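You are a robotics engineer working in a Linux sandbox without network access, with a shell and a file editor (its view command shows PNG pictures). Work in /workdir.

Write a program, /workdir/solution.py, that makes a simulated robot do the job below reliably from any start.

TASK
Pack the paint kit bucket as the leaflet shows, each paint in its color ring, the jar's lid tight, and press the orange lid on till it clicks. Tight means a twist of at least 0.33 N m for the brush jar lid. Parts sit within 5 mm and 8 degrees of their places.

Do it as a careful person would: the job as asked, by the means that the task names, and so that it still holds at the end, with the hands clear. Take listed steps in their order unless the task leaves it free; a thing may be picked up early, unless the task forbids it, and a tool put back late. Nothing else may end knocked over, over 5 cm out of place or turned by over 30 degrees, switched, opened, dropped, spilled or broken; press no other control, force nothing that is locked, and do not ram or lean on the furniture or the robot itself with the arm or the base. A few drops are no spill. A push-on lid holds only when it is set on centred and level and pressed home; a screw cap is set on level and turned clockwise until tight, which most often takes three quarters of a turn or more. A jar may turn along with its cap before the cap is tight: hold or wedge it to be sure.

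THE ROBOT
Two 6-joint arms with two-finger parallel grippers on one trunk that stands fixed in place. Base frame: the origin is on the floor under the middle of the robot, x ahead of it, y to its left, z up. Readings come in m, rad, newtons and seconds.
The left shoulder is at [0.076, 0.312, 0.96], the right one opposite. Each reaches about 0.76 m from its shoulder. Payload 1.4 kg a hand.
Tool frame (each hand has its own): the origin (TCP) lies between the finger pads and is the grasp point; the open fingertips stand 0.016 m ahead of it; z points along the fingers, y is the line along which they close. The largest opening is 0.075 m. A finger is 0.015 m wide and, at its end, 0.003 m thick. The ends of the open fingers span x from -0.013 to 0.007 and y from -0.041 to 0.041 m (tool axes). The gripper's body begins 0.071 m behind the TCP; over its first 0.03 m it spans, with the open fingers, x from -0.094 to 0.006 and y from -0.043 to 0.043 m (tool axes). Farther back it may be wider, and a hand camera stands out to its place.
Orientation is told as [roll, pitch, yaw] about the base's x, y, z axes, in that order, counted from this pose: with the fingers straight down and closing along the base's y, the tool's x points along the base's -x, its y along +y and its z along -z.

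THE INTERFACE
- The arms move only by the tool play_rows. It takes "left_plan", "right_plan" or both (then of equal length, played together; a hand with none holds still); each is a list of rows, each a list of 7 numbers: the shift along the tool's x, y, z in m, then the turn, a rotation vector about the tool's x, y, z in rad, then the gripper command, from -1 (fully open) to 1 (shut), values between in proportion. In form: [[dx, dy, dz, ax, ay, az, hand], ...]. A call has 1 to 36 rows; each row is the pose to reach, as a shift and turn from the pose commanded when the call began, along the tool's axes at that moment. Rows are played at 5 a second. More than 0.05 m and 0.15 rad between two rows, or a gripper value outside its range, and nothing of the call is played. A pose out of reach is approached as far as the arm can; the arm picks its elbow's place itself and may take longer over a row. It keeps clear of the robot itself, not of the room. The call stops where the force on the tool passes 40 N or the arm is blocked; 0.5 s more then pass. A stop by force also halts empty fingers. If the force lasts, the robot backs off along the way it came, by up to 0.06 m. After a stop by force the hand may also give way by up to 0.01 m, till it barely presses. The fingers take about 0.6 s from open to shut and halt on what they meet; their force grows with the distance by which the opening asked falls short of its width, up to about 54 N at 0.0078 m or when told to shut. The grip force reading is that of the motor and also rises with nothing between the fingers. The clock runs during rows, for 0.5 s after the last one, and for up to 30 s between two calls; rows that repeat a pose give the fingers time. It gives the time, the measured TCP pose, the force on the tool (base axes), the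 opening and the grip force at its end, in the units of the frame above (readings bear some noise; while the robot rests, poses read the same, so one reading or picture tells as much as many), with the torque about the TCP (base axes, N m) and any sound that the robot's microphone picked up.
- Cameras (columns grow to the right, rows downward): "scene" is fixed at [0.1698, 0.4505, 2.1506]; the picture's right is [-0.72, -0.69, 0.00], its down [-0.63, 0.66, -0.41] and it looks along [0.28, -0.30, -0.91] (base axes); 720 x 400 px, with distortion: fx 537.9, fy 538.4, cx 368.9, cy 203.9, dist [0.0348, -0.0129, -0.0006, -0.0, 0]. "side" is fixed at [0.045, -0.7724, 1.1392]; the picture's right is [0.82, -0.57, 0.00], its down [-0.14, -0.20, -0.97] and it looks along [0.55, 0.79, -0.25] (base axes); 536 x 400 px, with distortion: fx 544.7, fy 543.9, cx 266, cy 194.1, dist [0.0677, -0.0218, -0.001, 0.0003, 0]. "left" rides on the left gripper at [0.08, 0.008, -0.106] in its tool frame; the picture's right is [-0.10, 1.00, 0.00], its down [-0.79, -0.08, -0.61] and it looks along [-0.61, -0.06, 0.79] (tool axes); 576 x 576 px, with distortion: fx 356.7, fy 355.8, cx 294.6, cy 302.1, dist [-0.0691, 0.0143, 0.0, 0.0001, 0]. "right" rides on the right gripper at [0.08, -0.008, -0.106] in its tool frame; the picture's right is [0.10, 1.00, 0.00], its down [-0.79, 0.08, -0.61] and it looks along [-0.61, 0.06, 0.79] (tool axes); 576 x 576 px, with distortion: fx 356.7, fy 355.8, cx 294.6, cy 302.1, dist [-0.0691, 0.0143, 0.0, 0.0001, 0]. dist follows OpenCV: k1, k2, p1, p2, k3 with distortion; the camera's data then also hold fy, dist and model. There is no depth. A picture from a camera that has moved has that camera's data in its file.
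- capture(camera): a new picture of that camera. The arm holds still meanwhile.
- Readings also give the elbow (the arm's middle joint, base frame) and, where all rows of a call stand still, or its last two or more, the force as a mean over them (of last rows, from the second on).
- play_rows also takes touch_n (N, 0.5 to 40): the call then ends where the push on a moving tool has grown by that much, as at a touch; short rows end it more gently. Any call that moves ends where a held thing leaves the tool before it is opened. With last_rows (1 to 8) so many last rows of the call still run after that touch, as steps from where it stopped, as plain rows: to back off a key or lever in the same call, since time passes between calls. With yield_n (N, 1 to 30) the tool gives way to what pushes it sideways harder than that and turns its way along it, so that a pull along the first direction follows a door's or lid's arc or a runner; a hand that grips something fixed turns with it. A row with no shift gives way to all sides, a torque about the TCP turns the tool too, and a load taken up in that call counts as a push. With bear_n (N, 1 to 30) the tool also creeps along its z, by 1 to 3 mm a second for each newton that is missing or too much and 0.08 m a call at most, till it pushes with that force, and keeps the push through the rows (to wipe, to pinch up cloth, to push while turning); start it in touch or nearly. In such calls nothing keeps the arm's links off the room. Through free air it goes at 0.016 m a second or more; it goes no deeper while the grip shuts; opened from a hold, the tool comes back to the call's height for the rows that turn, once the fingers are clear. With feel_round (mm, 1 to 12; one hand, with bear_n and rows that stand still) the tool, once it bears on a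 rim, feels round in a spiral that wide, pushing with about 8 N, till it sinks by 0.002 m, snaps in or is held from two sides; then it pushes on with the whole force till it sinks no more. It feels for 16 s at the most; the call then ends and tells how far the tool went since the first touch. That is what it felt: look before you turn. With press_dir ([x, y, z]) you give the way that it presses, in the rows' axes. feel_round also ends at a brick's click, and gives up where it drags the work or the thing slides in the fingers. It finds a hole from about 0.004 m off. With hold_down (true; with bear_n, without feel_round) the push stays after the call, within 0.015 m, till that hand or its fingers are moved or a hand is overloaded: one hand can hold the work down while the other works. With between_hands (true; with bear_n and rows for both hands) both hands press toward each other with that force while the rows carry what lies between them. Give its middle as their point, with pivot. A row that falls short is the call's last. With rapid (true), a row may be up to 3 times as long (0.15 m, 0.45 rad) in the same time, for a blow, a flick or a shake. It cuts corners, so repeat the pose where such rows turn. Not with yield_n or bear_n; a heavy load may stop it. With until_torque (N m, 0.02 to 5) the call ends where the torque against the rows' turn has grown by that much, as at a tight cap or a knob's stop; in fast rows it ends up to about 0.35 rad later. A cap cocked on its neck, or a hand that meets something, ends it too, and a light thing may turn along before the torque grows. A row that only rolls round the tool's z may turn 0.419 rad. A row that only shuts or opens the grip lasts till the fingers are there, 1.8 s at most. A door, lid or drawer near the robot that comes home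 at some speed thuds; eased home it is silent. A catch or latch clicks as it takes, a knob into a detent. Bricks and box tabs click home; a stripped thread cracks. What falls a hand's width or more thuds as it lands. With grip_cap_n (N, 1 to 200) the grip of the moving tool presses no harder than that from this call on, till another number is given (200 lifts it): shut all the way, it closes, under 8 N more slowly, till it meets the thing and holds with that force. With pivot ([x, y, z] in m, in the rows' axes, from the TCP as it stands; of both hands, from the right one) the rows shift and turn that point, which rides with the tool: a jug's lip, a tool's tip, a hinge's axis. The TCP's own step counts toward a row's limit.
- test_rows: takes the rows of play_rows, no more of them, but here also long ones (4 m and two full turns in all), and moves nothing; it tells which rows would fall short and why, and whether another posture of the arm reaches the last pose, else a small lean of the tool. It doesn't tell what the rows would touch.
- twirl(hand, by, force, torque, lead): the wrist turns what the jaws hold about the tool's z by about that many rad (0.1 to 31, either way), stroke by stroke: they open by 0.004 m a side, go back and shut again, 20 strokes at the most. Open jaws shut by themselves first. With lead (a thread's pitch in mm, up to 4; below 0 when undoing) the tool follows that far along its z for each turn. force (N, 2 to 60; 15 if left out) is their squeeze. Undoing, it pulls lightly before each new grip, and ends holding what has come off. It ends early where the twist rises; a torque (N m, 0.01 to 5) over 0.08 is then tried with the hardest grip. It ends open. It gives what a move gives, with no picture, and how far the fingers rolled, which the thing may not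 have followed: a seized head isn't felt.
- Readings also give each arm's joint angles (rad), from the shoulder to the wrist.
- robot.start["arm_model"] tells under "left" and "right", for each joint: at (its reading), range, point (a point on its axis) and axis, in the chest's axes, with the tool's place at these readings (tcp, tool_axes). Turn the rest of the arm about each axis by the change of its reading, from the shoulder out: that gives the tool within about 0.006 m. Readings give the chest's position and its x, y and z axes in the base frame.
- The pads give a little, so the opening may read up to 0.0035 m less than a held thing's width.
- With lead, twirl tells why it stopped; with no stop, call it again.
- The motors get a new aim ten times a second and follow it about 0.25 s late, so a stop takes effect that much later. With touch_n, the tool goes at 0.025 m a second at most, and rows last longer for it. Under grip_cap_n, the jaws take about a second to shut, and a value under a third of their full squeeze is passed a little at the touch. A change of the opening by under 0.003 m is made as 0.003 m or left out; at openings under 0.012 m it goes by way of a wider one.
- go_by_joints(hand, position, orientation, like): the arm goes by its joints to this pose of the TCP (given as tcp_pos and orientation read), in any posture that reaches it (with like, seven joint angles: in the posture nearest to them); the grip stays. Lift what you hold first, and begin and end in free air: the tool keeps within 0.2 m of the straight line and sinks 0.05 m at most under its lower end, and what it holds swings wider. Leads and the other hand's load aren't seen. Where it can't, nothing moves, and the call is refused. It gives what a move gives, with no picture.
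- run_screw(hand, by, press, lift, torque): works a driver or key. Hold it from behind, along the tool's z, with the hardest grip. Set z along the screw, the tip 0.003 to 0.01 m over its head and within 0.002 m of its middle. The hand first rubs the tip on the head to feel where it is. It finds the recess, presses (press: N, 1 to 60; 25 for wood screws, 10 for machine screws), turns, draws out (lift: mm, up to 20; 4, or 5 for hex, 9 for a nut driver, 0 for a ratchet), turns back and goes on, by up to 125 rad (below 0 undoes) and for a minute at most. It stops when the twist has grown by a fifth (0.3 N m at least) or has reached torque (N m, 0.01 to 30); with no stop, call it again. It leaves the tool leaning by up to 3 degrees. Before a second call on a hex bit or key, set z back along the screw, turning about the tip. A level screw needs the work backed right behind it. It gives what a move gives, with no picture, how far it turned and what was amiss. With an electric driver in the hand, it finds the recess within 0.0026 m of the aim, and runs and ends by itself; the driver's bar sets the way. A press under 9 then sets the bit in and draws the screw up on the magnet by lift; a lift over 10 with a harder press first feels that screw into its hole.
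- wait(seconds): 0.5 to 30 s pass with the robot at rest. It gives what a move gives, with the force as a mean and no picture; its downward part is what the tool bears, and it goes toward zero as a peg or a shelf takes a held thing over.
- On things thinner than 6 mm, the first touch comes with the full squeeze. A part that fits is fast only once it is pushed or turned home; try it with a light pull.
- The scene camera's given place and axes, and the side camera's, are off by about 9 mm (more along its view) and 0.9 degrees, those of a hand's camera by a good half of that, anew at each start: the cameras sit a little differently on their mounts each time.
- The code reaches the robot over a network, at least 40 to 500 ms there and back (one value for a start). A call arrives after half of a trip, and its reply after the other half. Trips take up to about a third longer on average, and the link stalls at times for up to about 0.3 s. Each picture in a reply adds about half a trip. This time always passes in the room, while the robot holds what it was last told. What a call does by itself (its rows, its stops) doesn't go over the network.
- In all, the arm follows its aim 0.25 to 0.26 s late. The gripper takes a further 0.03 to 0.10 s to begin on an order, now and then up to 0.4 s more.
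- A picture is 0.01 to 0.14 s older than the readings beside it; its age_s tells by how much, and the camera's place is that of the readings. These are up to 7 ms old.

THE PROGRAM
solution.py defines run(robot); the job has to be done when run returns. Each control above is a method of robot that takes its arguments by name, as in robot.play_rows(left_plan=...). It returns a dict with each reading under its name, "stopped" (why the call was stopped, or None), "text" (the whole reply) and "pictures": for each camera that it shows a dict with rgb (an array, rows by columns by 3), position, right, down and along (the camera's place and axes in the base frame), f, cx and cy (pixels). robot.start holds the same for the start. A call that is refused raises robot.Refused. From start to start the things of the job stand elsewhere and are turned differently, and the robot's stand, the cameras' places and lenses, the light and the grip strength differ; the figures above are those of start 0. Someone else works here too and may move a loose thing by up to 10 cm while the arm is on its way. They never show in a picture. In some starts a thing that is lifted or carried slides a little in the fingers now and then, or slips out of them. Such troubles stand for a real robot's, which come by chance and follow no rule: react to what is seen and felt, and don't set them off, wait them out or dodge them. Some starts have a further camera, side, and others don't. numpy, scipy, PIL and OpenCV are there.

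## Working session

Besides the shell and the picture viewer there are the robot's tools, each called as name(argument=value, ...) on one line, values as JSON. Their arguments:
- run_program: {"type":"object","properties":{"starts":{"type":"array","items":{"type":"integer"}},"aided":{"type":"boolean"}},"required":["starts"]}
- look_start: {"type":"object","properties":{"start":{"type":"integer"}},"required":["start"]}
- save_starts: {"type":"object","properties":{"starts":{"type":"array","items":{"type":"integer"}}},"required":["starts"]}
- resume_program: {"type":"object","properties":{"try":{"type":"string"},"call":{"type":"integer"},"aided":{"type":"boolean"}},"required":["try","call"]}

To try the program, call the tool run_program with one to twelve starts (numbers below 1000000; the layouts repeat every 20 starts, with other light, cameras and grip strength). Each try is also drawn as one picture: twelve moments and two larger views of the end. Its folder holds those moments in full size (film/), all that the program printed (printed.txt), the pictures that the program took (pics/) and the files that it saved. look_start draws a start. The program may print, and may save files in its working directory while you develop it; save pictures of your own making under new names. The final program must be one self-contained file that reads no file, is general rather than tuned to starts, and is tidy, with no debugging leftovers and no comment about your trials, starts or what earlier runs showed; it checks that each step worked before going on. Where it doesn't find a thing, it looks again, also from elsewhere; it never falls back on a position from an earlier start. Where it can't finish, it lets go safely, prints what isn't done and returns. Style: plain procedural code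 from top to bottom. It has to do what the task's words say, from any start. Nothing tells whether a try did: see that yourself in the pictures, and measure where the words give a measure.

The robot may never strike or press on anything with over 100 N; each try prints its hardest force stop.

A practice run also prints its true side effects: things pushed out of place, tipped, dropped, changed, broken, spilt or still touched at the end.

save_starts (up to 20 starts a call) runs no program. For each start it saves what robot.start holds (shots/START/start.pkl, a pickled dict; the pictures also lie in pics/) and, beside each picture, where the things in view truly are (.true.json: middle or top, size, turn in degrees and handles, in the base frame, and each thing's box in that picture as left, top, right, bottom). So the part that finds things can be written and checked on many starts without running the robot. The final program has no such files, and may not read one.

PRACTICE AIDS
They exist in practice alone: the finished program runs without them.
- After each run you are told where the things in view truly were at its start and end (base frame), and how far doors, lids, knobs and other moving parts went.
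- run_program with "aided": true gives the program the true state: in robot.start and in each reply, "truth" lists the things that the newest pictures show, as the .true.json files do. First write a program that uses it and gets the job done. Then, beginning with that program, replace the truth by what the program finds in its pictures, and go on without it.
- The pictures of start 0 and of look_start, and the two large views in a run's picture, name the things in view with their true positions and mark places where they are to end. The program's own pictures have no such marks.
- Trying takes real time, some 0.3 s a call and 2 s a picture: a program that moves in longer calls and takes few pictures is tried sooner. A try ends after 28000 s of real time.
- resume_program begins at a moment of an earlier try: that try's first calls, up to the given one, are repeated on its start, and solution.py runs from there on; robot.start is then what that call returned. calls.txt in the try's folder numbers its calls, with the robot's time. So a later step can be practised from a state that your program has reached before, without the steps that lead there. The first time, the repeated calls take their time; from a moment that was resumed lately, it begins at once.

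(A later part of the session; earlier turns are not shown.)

View /workdir/runs/028_start0/film.png

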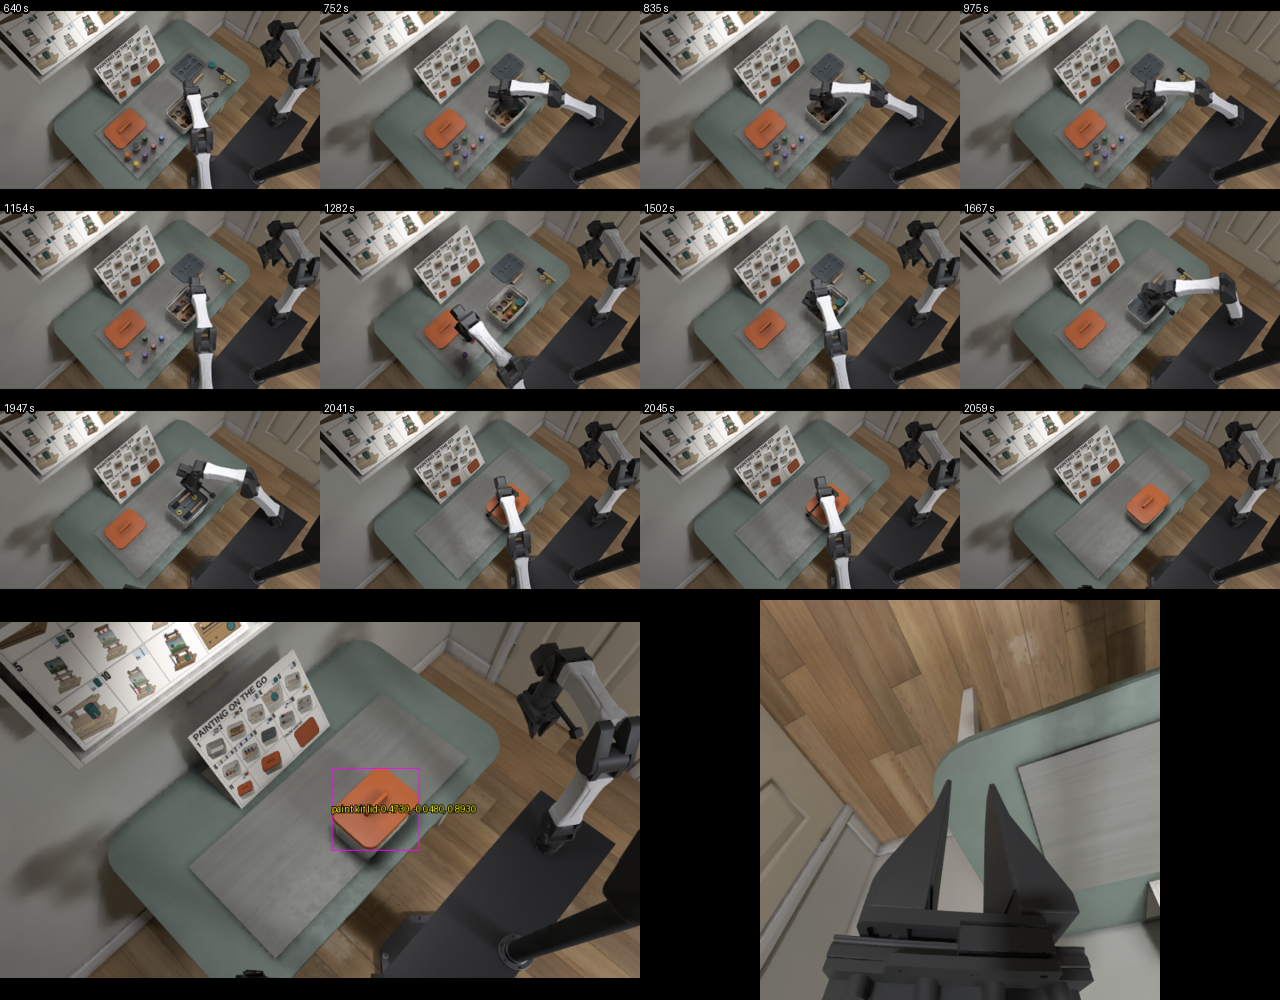

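```bash
cd /workdir; wc -l src/*.py; cat build.py; cat src/a_geom.py src/b_shapes.py src/c_state.py
```

```text
   88 src/a_geom.py
  179 src/b_shapes.py
  194 src/c_state.py
  349 src/d_sight.py
  193 src/e_move.py
  126 src/f_plan.py
  133 src/g_find.py
  244 src/h_carry.py
  147 src/i_lids.py
   66 src/j_job.py
  113 src/z_dev.py
 1832 total
import sys,glob
parts=[open(f).read().rstrip('\n') for f in sorted(glob.glob('/workdir/src/[a-y]_*.py'))]
open('/workdir/lib.py','w').write('\n\n\n'.join(parts)+'\n')
if len(sys.argv)>1 and sys.argv[1]=='final': open('/workdir/solution.py','w').write('\n\n\n'.join(parts)+'\n')
elif len(sys.argv)>1:
    parts.append(open('/workdir/src/z_dev.py').read())
    for a in sys.argv[1:]:
        if a.endswith('.py'): parts.append(open(a).read())
        elif '=' in a: parts.append(a)
    open('/workdir/solution.py','w').write('\n\n\n'.join(parts)+'\n')
"""Packs the paint kit bucket in the order of its leaflet.

Every thing is a small model of prisms. Each picture is matched to the models' edges, and one Kalman filter
keeps the poses of the things together with the errors of the arms and cameras. The world frame is the base
frame lowered or raised so that the mat lies at z = 0.
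"""
from types import SimpleNamespace as Record

import cv2
import numpy as np
from scipy.spatial.transform import Rotation

MM = 0.001
DEG = np.pi / 180
X, Y, Z = np.eye(3)
HANDS = ("left", "right")


# ---------------------------------------------------------------- frames

def frame(p=(0, 0, 0), R=np.eye(3)):
    p, R = np.asarray(p, float), np.asarray(R)
    T = np.zeros(np.broadcast_shapes(p.shape[:-1], R.shape[:-2]) + (4, 4))
    T[..., :3, :3], T[..., :3, 3], T[..., 3, 3] = R, p, 1
    return T


def turn(v):
    """Rotation matrices of rotation vectors."""
    v = np.array(v, float)
    return Rotation.from_rotvec(v.reshape(-1, 3)).as_matrix().reshape(v.shape + (3,))


def spin(axis, angle):
    return frame(R=turn(np.multiply.outer(angle, axis)))


def rotvec(R):
    return Rotation.from_matrix(R[..., :3, :3].reshape(-1, 3, 3)).as_rotvec().reshape(R.shape[:-2] + (3,))


def inv(T):
    return np.linalg.inv(T)


def apply(T, P):
    if T.ndim == 2:
        return np.asarray(P) @ T[:3, :3].T + T[:3, 3]
    return np.asarray(P) @ np.swapaxes(T[..., :3, :3], -1, -2) + T[..., None, :3, 3]


def nudged(T, d):
    """T shifted by d[:3] and turned about its own origin by d[3:], both in the outer axes."""
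    return frame(T[..., :3, 3] + d[..., :3], turn(d[..., 3:]) @ T[..., :3, :3])


def gap(A, B):
    """The nudge that takes A to B."""
    return np.concatenate([B[..., :3, 3] - A[..., :3, 3], rotvec(B @ inv(A))], -1)


def raised(T, dz):
    return frame(np.multiply.outer(dz, Z)) @ T


def norm(v):
    return np.linalg.norm(v, axis=-1)


def unit(v):
    return v / np.maximum(norm(v), 1e-12)[..., None]


def wrap(a, period=2 * np.pi):
    return (a + period / 2) % period - period / 2


def yaw_of(T):
    return np.arctan2(T[1, 0] - T[0, 1], T[0, 0] + T[1, 1])


def tilt_of(T):
    return np.arccos(np.clip(T[2, 2], -1, 1))


def between(a, b, n):
    """n even steps from a to b, without a."""
    return a + np.multiply.outer(np.arange(1, n + 1) / n, np.subtract(b, a))
# ---------------------------------------------------------------- the parts of the kit (sizes in mm)

GREY, WHITE, BLACK = (125, 125, 125), (190, 189, 187), (45, 45, 48)
WOOD, SLATE, ORANGE, TEAL = (175, 145, 105), (80, 88, 97), (200, 100, 52), (62, 139, 149)
PAINTS = dict(yellow=(180, 155, 52), orange=(195, 104, 45), red=(175, 56, 53),
              purple=(98, 66, 135), blue=(57, 92, 168), green=(62, 114, 69))
HOLES = dict(jar=(-36, -68, 22.3), varnish=(38, -68, 19.3),
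             yellow=(-39, -23, 16.3), orange=(-39, 23, 16.3), red=(-39, 69, 16.3),
             purple=(39, -23, 16.3), blue=(39, 23, 16.3), green=(39, 69, 16.3))
LYING = frame((0, 0, 8 * MM), turn(-X * np.pi / 2))


def solid(colour, hx, hy, r, z0, z1, x=0, y=0, holes=(), T=np.eye(4), edges="tbs"):
    """An upright prism over a rounded rectangle. edges names its visible outlines: top, bottom, sides."""
    hx, hy, r, z0, z1, x, y = np.array([hx, hy, r, z0, z1, x, y]) * MM
    a = np.linspace(0, 2 * np.pi, 24, endpoint=False)
    n = np.c_[np.cos(a), np.sin(a), 0 * a]
    d = np.abs(n[:, 0]) * (hx - r) + np.abs(n[:, 1]) * (hy - r) + r + n[:, 0] * x + n[:, 1] * y
    return Record(colour=np.array(colour, float), half=np.array([hx, hy]), r=r, z0=z0, z1=z1, mid=np.array([x, y]),
                  holes=holes, edges=edges, T=T, normals=np.r_[n, [Z, -Z]], offsets=np.r_[d, z1, -z0])


def disc(colour, r, z0, z1, x=0, y=0, **more):
    return solid(colour, r, r, r, z0, z1, x, y, **more)


def kit_shapes():
    """The solids of each thing, about the middle of its foot, with y along its length."""
    def bore(name, edges):
        x, y, r = HOLES[name]
        return disc((95, 75, 55), r, 4, 200, x, y, edges=edges)

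    def well(edges):
        return solid(WHITE, 70, 100.5, 22, 4, 200, edges=edges)

    def mouth(edges):
        return disc((52, 64, 72), 17.6, 3, 200, edges=edges)

    shade = np.multiply(SLATE, 0.7)
    shapes = dict(
        mat=[solid(GREY, 191, 440.4, 0, -3, 0, edges="t")],
        lid=[solid(ORANGE, 84, 114, 35.5, 0, 14.6), solid(ORANGE, 7, 44.7, 3, 14.6, 39)],
        caddy=[solid(WOOD, 66, 96, 20.5, 0, 28.5, holes=[bore(n, "" if n in PAINTS else "t") for n in HOLES]),
               solid(WOOD, 5.1, 40, 3.2, 28.5, 84),
               *[disc(c, 21.5, 28.5, 28.9, *HOLES[n][:2], holes=[bore(n, "t")], edges="t") for n, c in PAINTS.items()]],
        tray=[solid(SLATE, 74.5, 104.5, 27, 0, 12,
                    holes=[*[solid(shade, 15.6, 77.6, 0, 3, 200, x, edges="t") for x in (-46, 46)],
                           *[disc(shade, 17.7, 3, 200, 0, y, edges="t") for y in (-66, 66)]]),
              solid(SLATE, 4.4, 27.8, 1, 12, 34)],
        bucket=[solid(WHITE, 79.2, 109.7, 31, 92, 135.5, edges="ts",
                      holes=[solid(WHITE, 76.6, 107.1, 28.5, 98.5, 200, edges="t"), well("")]),
                solid(WHITE, 72, 102.5, 24, 0, 98.5, holes=[well("tb")], edges="bs")],
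        cap=[disc(TEAL, 22.5, 0, 16)])
    for k in "12":
        shapes["brush " + k] = [disc(WOOD, 7.9, -75.3, 25.5, T=LYING), solid(BLACK, 13, 8, 1, 25.5, 63, T=LYING, edges="bs"),
                                solid(BLACK, 13, 1.2, 1, 63, 75, T=LYING, edges="t")]
    for k in "12":
        shapes["dauber " + k] = [disc((180, 164, 85), 16, 0, 12), disc(WOOD, 7, 12, 30)]
    for name, c in reversed(PAINTS.items()):
        shapes[name] = [disc(np.multiply(c, 0.7), 15, 0, 14.4, edges="bs"), disc(WHITE, 15, 14.4, 39.4),
                        disc(c, 15, 39.4, 56, edges="s"), disc(c, 13, 56, 82, edges="ts")]
    shapes["varnish"] = [disc(WHITE, 18, 0, 12, edges="bs"), disc(BLACK, 18, 12, 15.2, edges="tb"),
                         disc(WHITE, 18, 15.2, 39, edges="s"), disc(BLACK, 18, 39, 43.3, edges="tb"),
                         disc(WHITE, 18, 43.3, 59, edges="s"), disc(WHITE, 16, 59, 61.5, edges=""), disc(BLACK, 16, 61.5, 82)]
    shapes["jar"] = [disc((88, 106, 116), 21, 0, 62, holes=[mouth("")], edges="bs"),
                     disc((135, 165, 190), 19.4, 62, 76, holes=[mouth("t")], edges="ts")]
    return shapes


def outline(s, step):
    """Points round a solid's cross-section, with their outward normals."""
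    core = s.half - s.r
    P, N = [], []
    for k, corner in enumerate([(1, 1), (-1, 1), (-1, -1), (1, -1)]):
        if s.r > 2 * MM:
            m = max(1, round(s.r * np.pi / 2 / step))
            a = (k + (np.arange(m) + 0.5) / m) * np.pi / 2
            N.append(np.c_[np.cos(a), np.sin(a)])
            P.append(corner * core + s.r * N[-1])
        m = int(2 * core[k % 2] / step)
        n = np.array([np.cos((k + 1) * np.pi / 2), np.sin((k + 1) * np.pi / 2)])
        t = ((np.arange(m) + 0.5) / max(m, 1) * 2 - 1) * core[k % 2]
        N.append(np.tile(n, (m, 1)))
        P.append(n * s.half + t[:, None] * [-n[1], n[0]])
    return np.concatenate(P) + s.mid, np.concatenate(N)


def skin_of(shape):
    """Points spread over a thing's sides."""
    P = []
    for s in shape:
        ring = outline(s, min(12 * MM, s.half.min()))[0] if s.z1 - s.z0 > MM else np.zeros((0, 2))
        for z in np.linspace(s.z0, s.z1, 2 + int((s.z1 - s.z0) / 0.03)):
            P.append(apply(s.T, np.c_[ring, np.full(len(ring), z)]))
    return np.concatenate(P)


def outside(s, x, y, z):
    """How far points lie outside a solid; negative inside."""
    u, v = np.abs(x - s.mid[0]) - (s.half[0] - s.r), np.abs(y - s.mid[1]) - (s.half[1] - s.r)
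    side = np.sqrt(np.maximum(u, 0) ** 2 + np.maximum(v, 0) ** 2) + np.minimum(np.maximum(u, v), 0) - s.r
    ends = np.maximum(s.z0 - z, z - s.z1)
    d = np.sqrt(np.maximum(side, 0) ** 2 + np.maximum(ends, 0) ** 2) + np.minimum(np.maximum(side, ends), 0)
    for hole in s.holes:
        d = np.maximum(d, -outside(hole, x, y, z))
    return d


def room(things, P, far=0.04):
    """How far points P (..., 3) lie from the nearest of these things, up to far."""
    points = np.ascontiguousarray(P.reshape(-1, 3).T)
    d = np.full(points.shape[1], far)
    for t in things:
        skin = apply(t.T, t.skin)
        low, high = skin.min(0) - far, skin.max(0) + far
        k = np.flatnonzero((points[1] > low[1]) & (points[1] < high[1]) & (points[2] < high[2]))
        k = k[(points[0, k] > low[0]) & (points[0, k] < high[0])]
        for s in t.shape if len(k) else ():
            T = inv(t.T @ s.T)
            d[k] = np.minimum(d[k], outside(s, *(T[:3, :3] @ points[:, k] + T[:3, 3:])))
    return d.reshape(P.shape[:-1])


def span(s, eye, D):
    """Where rays enter and leave a solid, and the normals that face them there."""
    slope = D @ s.normals.T
    t = (s.offsets - s.normals @ eye) / np.where(np.abs(slope) < 1e-9, 1e-9, slope)
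    near, far = np.where(slope < 0, t, -9.0), np.where(slope < 0, 9.0, t)
    return near.max(1), far.min(1), s.normals[near.argmax(1)], -s.normals[far.argmin(1)]


def cast(things, eye, D):
    """Distance, expected colour and owner of what unit rays D from the eye meet first."""
    depth, owner = np.full(len(D), 9.0), np.full(len(D), -1)
    colour = np.tile([110.0, 135.0, 118.0] if any(t.name == "mat" for t in things) else np.array(GREY, float), (len(D), 1))
    for index, thing in enumerate(things):
        for s in thing.shape:
            T = thing.T @ s.T
            origin, along = apply(inv(T), eye), D @ T[:3, :3]
            mid, size = np.r_[s.mid, (s.z0 + s.z1) / 2] - origin, norm(np.r_[s.half, (s.z1 - s.z0) / 2])
            k = np.flatnonzero((mid @ mid - (along @ mid) ** 2 < size ** 2) & (along @ mid > -size))
            if not len(k):
                continue
            t0, t1, n, _ = span(s, origin, along[k])
            c = np.tile(s.colour, (len(k), 1))
            for hole in s.holes:
                h0, h1, _, wall = span(hole, origin, along[k])
                m = (h0 <= t0 + 1e-6) & (h1 > t0)
                t0[m], n[m], c[m] = h1[m], wall[m], hole.colour
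            m = (t0 < t1) & (t0 > 0) & (t0 < depth[k])
            light = 0.72 + 0.28 * (n[m] @ T[2, :3])
            depth[k[m]], colour[k[m]], owner[k[m]] = t0[m], c[m] * light[:, None], index
    return depth, colour, owner


def edges_of(thing, eye, step):
    """Points and tangents, in the thing's own frame, of the edges that may show from the eye."""
    P, D = [], []
    for s in thing.shape:
        e = apply(inv(thing.T @ s.T), eye)[:2]
        points, tangents = [np.zeros((0, 3))], [np.zeros((0, 3))]
        for part in (s, *s.holes):
            p, n = outline(part, step)
            for letter, z in (("t", min(part.z1, s.z1)), ("b", part.z0)):
                if letter in part.edges:
                    points.append(np.c_[p, np.full(len(p), z)])
                    tangents.append(np.c_[-n[:, 1], n[:, 0], np.zeros(len(p))])
            corners = np.array([(1, 1), (-1, 1), (-1, -1), (1, -1)]) * (part.half - part.r) + part.mid
            v, ahead = corners - e, np.arctan2(*(part.mid - e)[::-1])
            for side in (1, -1) if "s" in part.edges and norm(v).min() > part.r * 1.05 else ():
                a = wrap(np.arctan2(v[:, 1], v[:, 0]) - ahead) + side * np.arcsin(part.r / norm(v))
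                i = np.argmax(side * a)
                q = corners[i] + side * part.r * np.array([-np.sin(a[i] + ahead), np.cos(a[i] + ahead)])
                m = max(1, int((part.z1 - part.z0) / step))
                points.append(np.c_[np.tile(q, (m, 1)), part.z0 + (np.arange(m) + 0.5) / m * (part.z1 - part.z0)])
                tangents.append(np.tile(Z, (m, 1)))
        P.append(apply(s.T, np.concatenate(points)))
        D.append(np.concatenate(tangents) @ s.T[:3, :3].T)
    return np.concatenate(P), np.concatenate(D)
# ---------------------------------------------------------------- the arms' model

JOINTS = [0, 1, 3, 4, 5, 6]
DOWN = frame(R=np.diag([-1.0, 1.0, -1.0]))
PLAY = np.array([7, 24, 13, 9, 11, 10]) * 1e-3
STIFFNESS = np.array([80, 80, 80, 10, 10, 10])


def new_arm(start, hand):
    model, chest = start["arm_model"][hand], np.array(start["chest position"])
    arm = Record(name=hand, zero=np.array(model["at"])[JOINTS], limits=np.array(model["range"])[JOINTS],
                 points=np.array(model["point"])[JOINTS] + chest, axes=unit(np.array(model["axis"])[JOINTS]),
                 tool=frame(model["tcp"] + chest, turn(rotvec(np.transpose(model["tool_axes"])))))
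    arm.limits[2, 0] = 0.42
    arm.skews = np.cross(np.eye(3), arm.axes[:, None])
    arm.q, arm.aim = arm.zero.copy(), arm.zero.copy()
    arm.way, arm.side, arm.strain = np.zeros((3, 6))
    arm.opening, arm.grip, arm.holds, arm.mount_support = start[hand + "_opening"], -1.0, None, 0.0
    picture = start["pictures"][hand]
    arm.given_mount = arm.mount = inv(tool_reading(start, hand)) @ camera_frame(picture)
    return arm


def tool_reading(reply, hand):
    return frame(reply[hand + "_tcp_pos"], Rotation.from_euler("xyz", reply[hand + "_orientation"]).as_matrix()) @ DOWN


def chain(arm, q):
    """The tool's pose, and each joint's point and axis, for joint angles q (..., 6)."""
    R, t = np.tile(np.eye(3), q.shape[:-1] + (1, 1)), np.zeros(q.shape[:-1] + (3,))
    points, axes = [], []
    for j, K in enumerate(arm.skews):
        points.append(R @ arm.points[j] + t)
        axes.append(R @ arm.axes[j])
        a = (q[..., j] - arm.zero[j])[..., None, None]
        R = R @ (np.eye(3) + np.sin(a) * K + (1 - np.cos(a)) * K @ K)
        t = points[-1] - R @ arm.points[j]
    return frame(t, R) @ arm.tool, np.stack(points, -2), np.stack(axes, -2)


def solve(arm, goal, near=None):
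    """Joint angles for tool poses as the motors read them, and their least distance from a joint's limit."""
    goal = goal.reshape(-1, 4, 4)
    if near is None:
        bearing = np.arctan2(*(goal[:, :2, 3] - arm.points[0, :2]).T[::-1])
        q = np.tile([0, 0.7, 1.0, 1.0, np.pi / 2, 0], (len(goal), 1))
        q[:, [0, 5]] = np.c_[bearing, wrap(bearing - np.arctan2(-goal[:, 0, 1], goal[:, 1, 1]))] * arm.axes[0, 2]
    else:
        q = near + np.zeros((len(goal), 6))
    for _ in range(16):
        T, points, axes = chain(arm, q)
        miss = gap(T, goal) * [1, 1, 1, 0.2, 0.2, 0.2]
        if np.abs(miss).max() < 1e-6:
            break
        J = np.concatenate([np.cross(axes, T[:, None, :3, 3] - points), 0.2 * axes], -1)
        step = (J @ np.linalg.solve(np.swapaxes(J, 1, 2) @ J + 2e-5 * np.eye(6), miss[..., None]))[..., 0]
        q = q + step / np.maximum(1, np.abs(step).max(1) / 0.4)[:, None]
        q[:, 2] = np.maximum(q[:, 2], 0.2)
    margin = np.minimum(q - arm.limits[:, 0], arm.limits[:, 1] - q).min(1)
    return q, np.where(norm(miss) < MM, margin, -1)


def bends(arm, q, way):
    """What each joint's true angle depends on: a constant, the weight that it bears and the way it last turned."""
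    T, points, axes = chain(arm, q)
    masses = [(points[..., 1, :] + points[..., 2, :]) / 2, (points[..., 2, :] + points[..., 3, :]) / 2,
              points[..., 4, :], points[..., 5, :], T[..., :3, :] @ [-0.04, 0, -0.09, 1]]
    torque = 0
    for k, (p, weight) in enumerate(zip(masses, (14, 10, 4.5, 3.5, 6.5))):
        torque = torque + (np.cross(p[..., None, :] - points, -weight * Z) * axes).sum(-1) * (np.arange(6) <= k + 1)
    return np.stack([np.ones_like(q), torque, way + 0 * q], -2)


# ---------------------------------------------------------------- what is known, and how well

ON_MAT = np.array([1, 1, 0.04, 0.15, 0.15, 12])
SHAKE = np.array([1, 1, 1, 4, 4, 4]) * 1e-3


def add_slot(w, spread, mean=0.0):
    """Appends unknowns to the filter and returns their indices."""
    slot = len(w.x) + np.arange(len(spread))
    w.x = np.r_[w.x, mean + np.zeros(len(spread))]
    w.P = np.pad(w.P, (0, len(spread)))
    w.P[slot, slot] = np.square(spread)
    return slot


def new_world(robot):
    start = robot.start
    w = Record(robot=robot, x=np.zeros(0), P=np.zeros((0, 0)), level=0.75, arms={}, cameras={}, things={},
               random=np.random.default_rng(0), reply=start)
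    w.base = add_slot(w, [0, 0, 0.04, 0.002, 0.002, 0])
    for hand in HANDS:
        arm = w.arms[hand] = new_arm(start, hand)
        arm.joint_slot = add_slot(w, np.array([[10, 15, 15, 35, 35, 35], [0, 2, 3, 10, 8, 8], [1.5, 1, 1, 2, 2, 2]]).ravel() * 1e-3,
                                  np.r_[np.zeros(12), -3, -0.7, -0.7, -2, -2.5, -2.5] * 1e-3)
        arm.slots = [add_slot(w, [0.003] * 3 + [0.006] * 3) for _ in range(2)] + [add_slot(w, SHAKE)]
    for name, picture in start["pictures"].items():
        if name not in HANDS:
            w.cameras[name] = Record(local=camera_frame(picture), slot=add_slot(w, [0.012] * 3 + [0.016] * 3))
    for name, shape in kit_shapes().items():
        skin = skin_of(shape)
        w.things[name] = Record(name=name, shape=shape, skin=skin, low=skin.min(0), high=skin.max(0), parent=None,
                                local=np.eye(4), T=np.eye(4), slot=add_slot(w, np.zeros(6)), known=False, doubted=False)
    refresh(w, w.x)
    return w


def follow(node, local, slot, x):
    """A frame that rides on another: its pose, and how its twist depends on the unknowns."""
    T, G = node[0] @ nudged(local, x[slot]), node[1].copy()
    R = node[0][:3, :3]
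    G[:3, slot[:3]] += R
    G[3:, slot[3:]] += R
    G[:3, slot[3:]] += np.cross(T[:3, 3], R.T).T
    return T, G


def node_of(w, name, x):
    """Pose and twist dependence of the world (None), the base, a hand, a fixed camera or a thing."""
    if name is None:
        return np.eye(4), np.zeros((6, len(x)))
    if name == "base":
        return follow(node_of(w, None, x), frame(-w.level * Z), w.base, x)
    if name in w.cameras:
        return follow(node_of(w, "base", x), w.cameras[name].local, w.cameras[name].slot, x)
    if name in w.things:
        thing = w.things[name]
        return follow(node_of(w, thing.parent, x), thing.local, thing.slot, x)
    arm, base = w.arms[name], node_of(w, "base", x)
    factors = bends(arm, arm.q, arm.way)
    T, points, axes = chain(arm, arm.q + (factors * x[arm.joint_slot].reshape(3, 6)).sum(0))
    node = follow(base, T, arm.slots[0], x)
    node[1][:, arm.joint_slot] += np.tile(np.c_[np.cross(apply(base[0], points), axes), axes].T, 3) * factors.ravel()
    for slot in arm.slots[1:]:
        node = follow(node, np.eye(4), slot, x)
    return node


def refresh(w, x):
    """Brings the poses of the hands and things in line with the unknowns x."""
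    for name, item in (*w.arms.items(), *w.things.items()):
        item.T, item.G = node_of(w, name, x)


def true_tool(w, arm, q):
    """Where the tool truly is at the readings q (..., 6)."""
    q = q + (bends(arm, q, arm.way) * w.x[arm.joint_slot].reshape(3, 6)).sum(-2)
    inner = nudged(np.eye(4), w.x[arm.slots[1]]) @ nudged(np.eye(4), w.x[arm.slots[2]])
    return node_of(w, "base", w.x)[0] @ nudged(chain(arm, q)[0], w.x[arm.slots[0]]) @ inner


def reach(w, arm, T, near=None):
    """The readings at which the tool truly is at the poses T, and their margin to the joints' limits."""
    inner = nudged(np.eye(4), w.x[arm.slots[1]]) @ nudged(np.eye(4), w.x[arm.slots[2]])
    q, margin = solve(arm, nudged(inv(node_of(w, "base", w.x)[0]) @ T @ inv(inner), -w.x[arm.slots[0]]), near)
    error, reading = w.x[arm.joint_slot].reshape(3, 6), q
    for _ in range(2):
        reading = q - (bends(arm, reading, arm.way) * error).sum(-2)
    return reading, np.minimum(margin, np.minimum(reading - arm.limits[:, 0], arm.limits[:, 1] - reading).min(1))


def loosen(w, slot, spread):
    w.P[slot, slot] += np.square(spread)


def put(w, name, parent, T, spread):
    """Takes a thing to be at T, give or take spread (mm, mrad; in the parent's axes), riding on the parent."""
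    thing = w.things[name]
    thing.parent, thing.local = parent, inv(node_of(w, parent, w.x)[0]) @ T
    thing.known, thing.doubted = True, False
    w.x[thing.slot], w.P[thing.slot, :], w.P[:, thing.slot] = 0, 0, 0
    loosen(w, thing.slot, np.multiply(spread, 1e-3))
    refresh(w, w.x)


def touches(w, name, parent, height):
    """Takes in that a thing's foot is at this height in the frame of the parent, as felt."""
    T, G = node_of(w, parent, w.x)
    foot, twist = w.things[name].T[:3, 3], w.things[name].G - G
    J = np.r_[Z, np.cross(foot, Z)] @ twist
    gain = w.P @ J / (J @ w.P @ J + MM ** 2)
    w.x, w.P = w.x + gain * (height - apply(inv(T), foot)[2]), w.P - np.outer(gain, J @ w.P)
    refresh(w, w.x)


def known(w, but=()):
    return [t for t in w.things.values() if t.known and t.name not in but]


def family(w, name):
    """A thing and all that rides on it."""
    return [name] + [n for t in w.things.values() if t.parent == name for n in family(w, t.name)]
```

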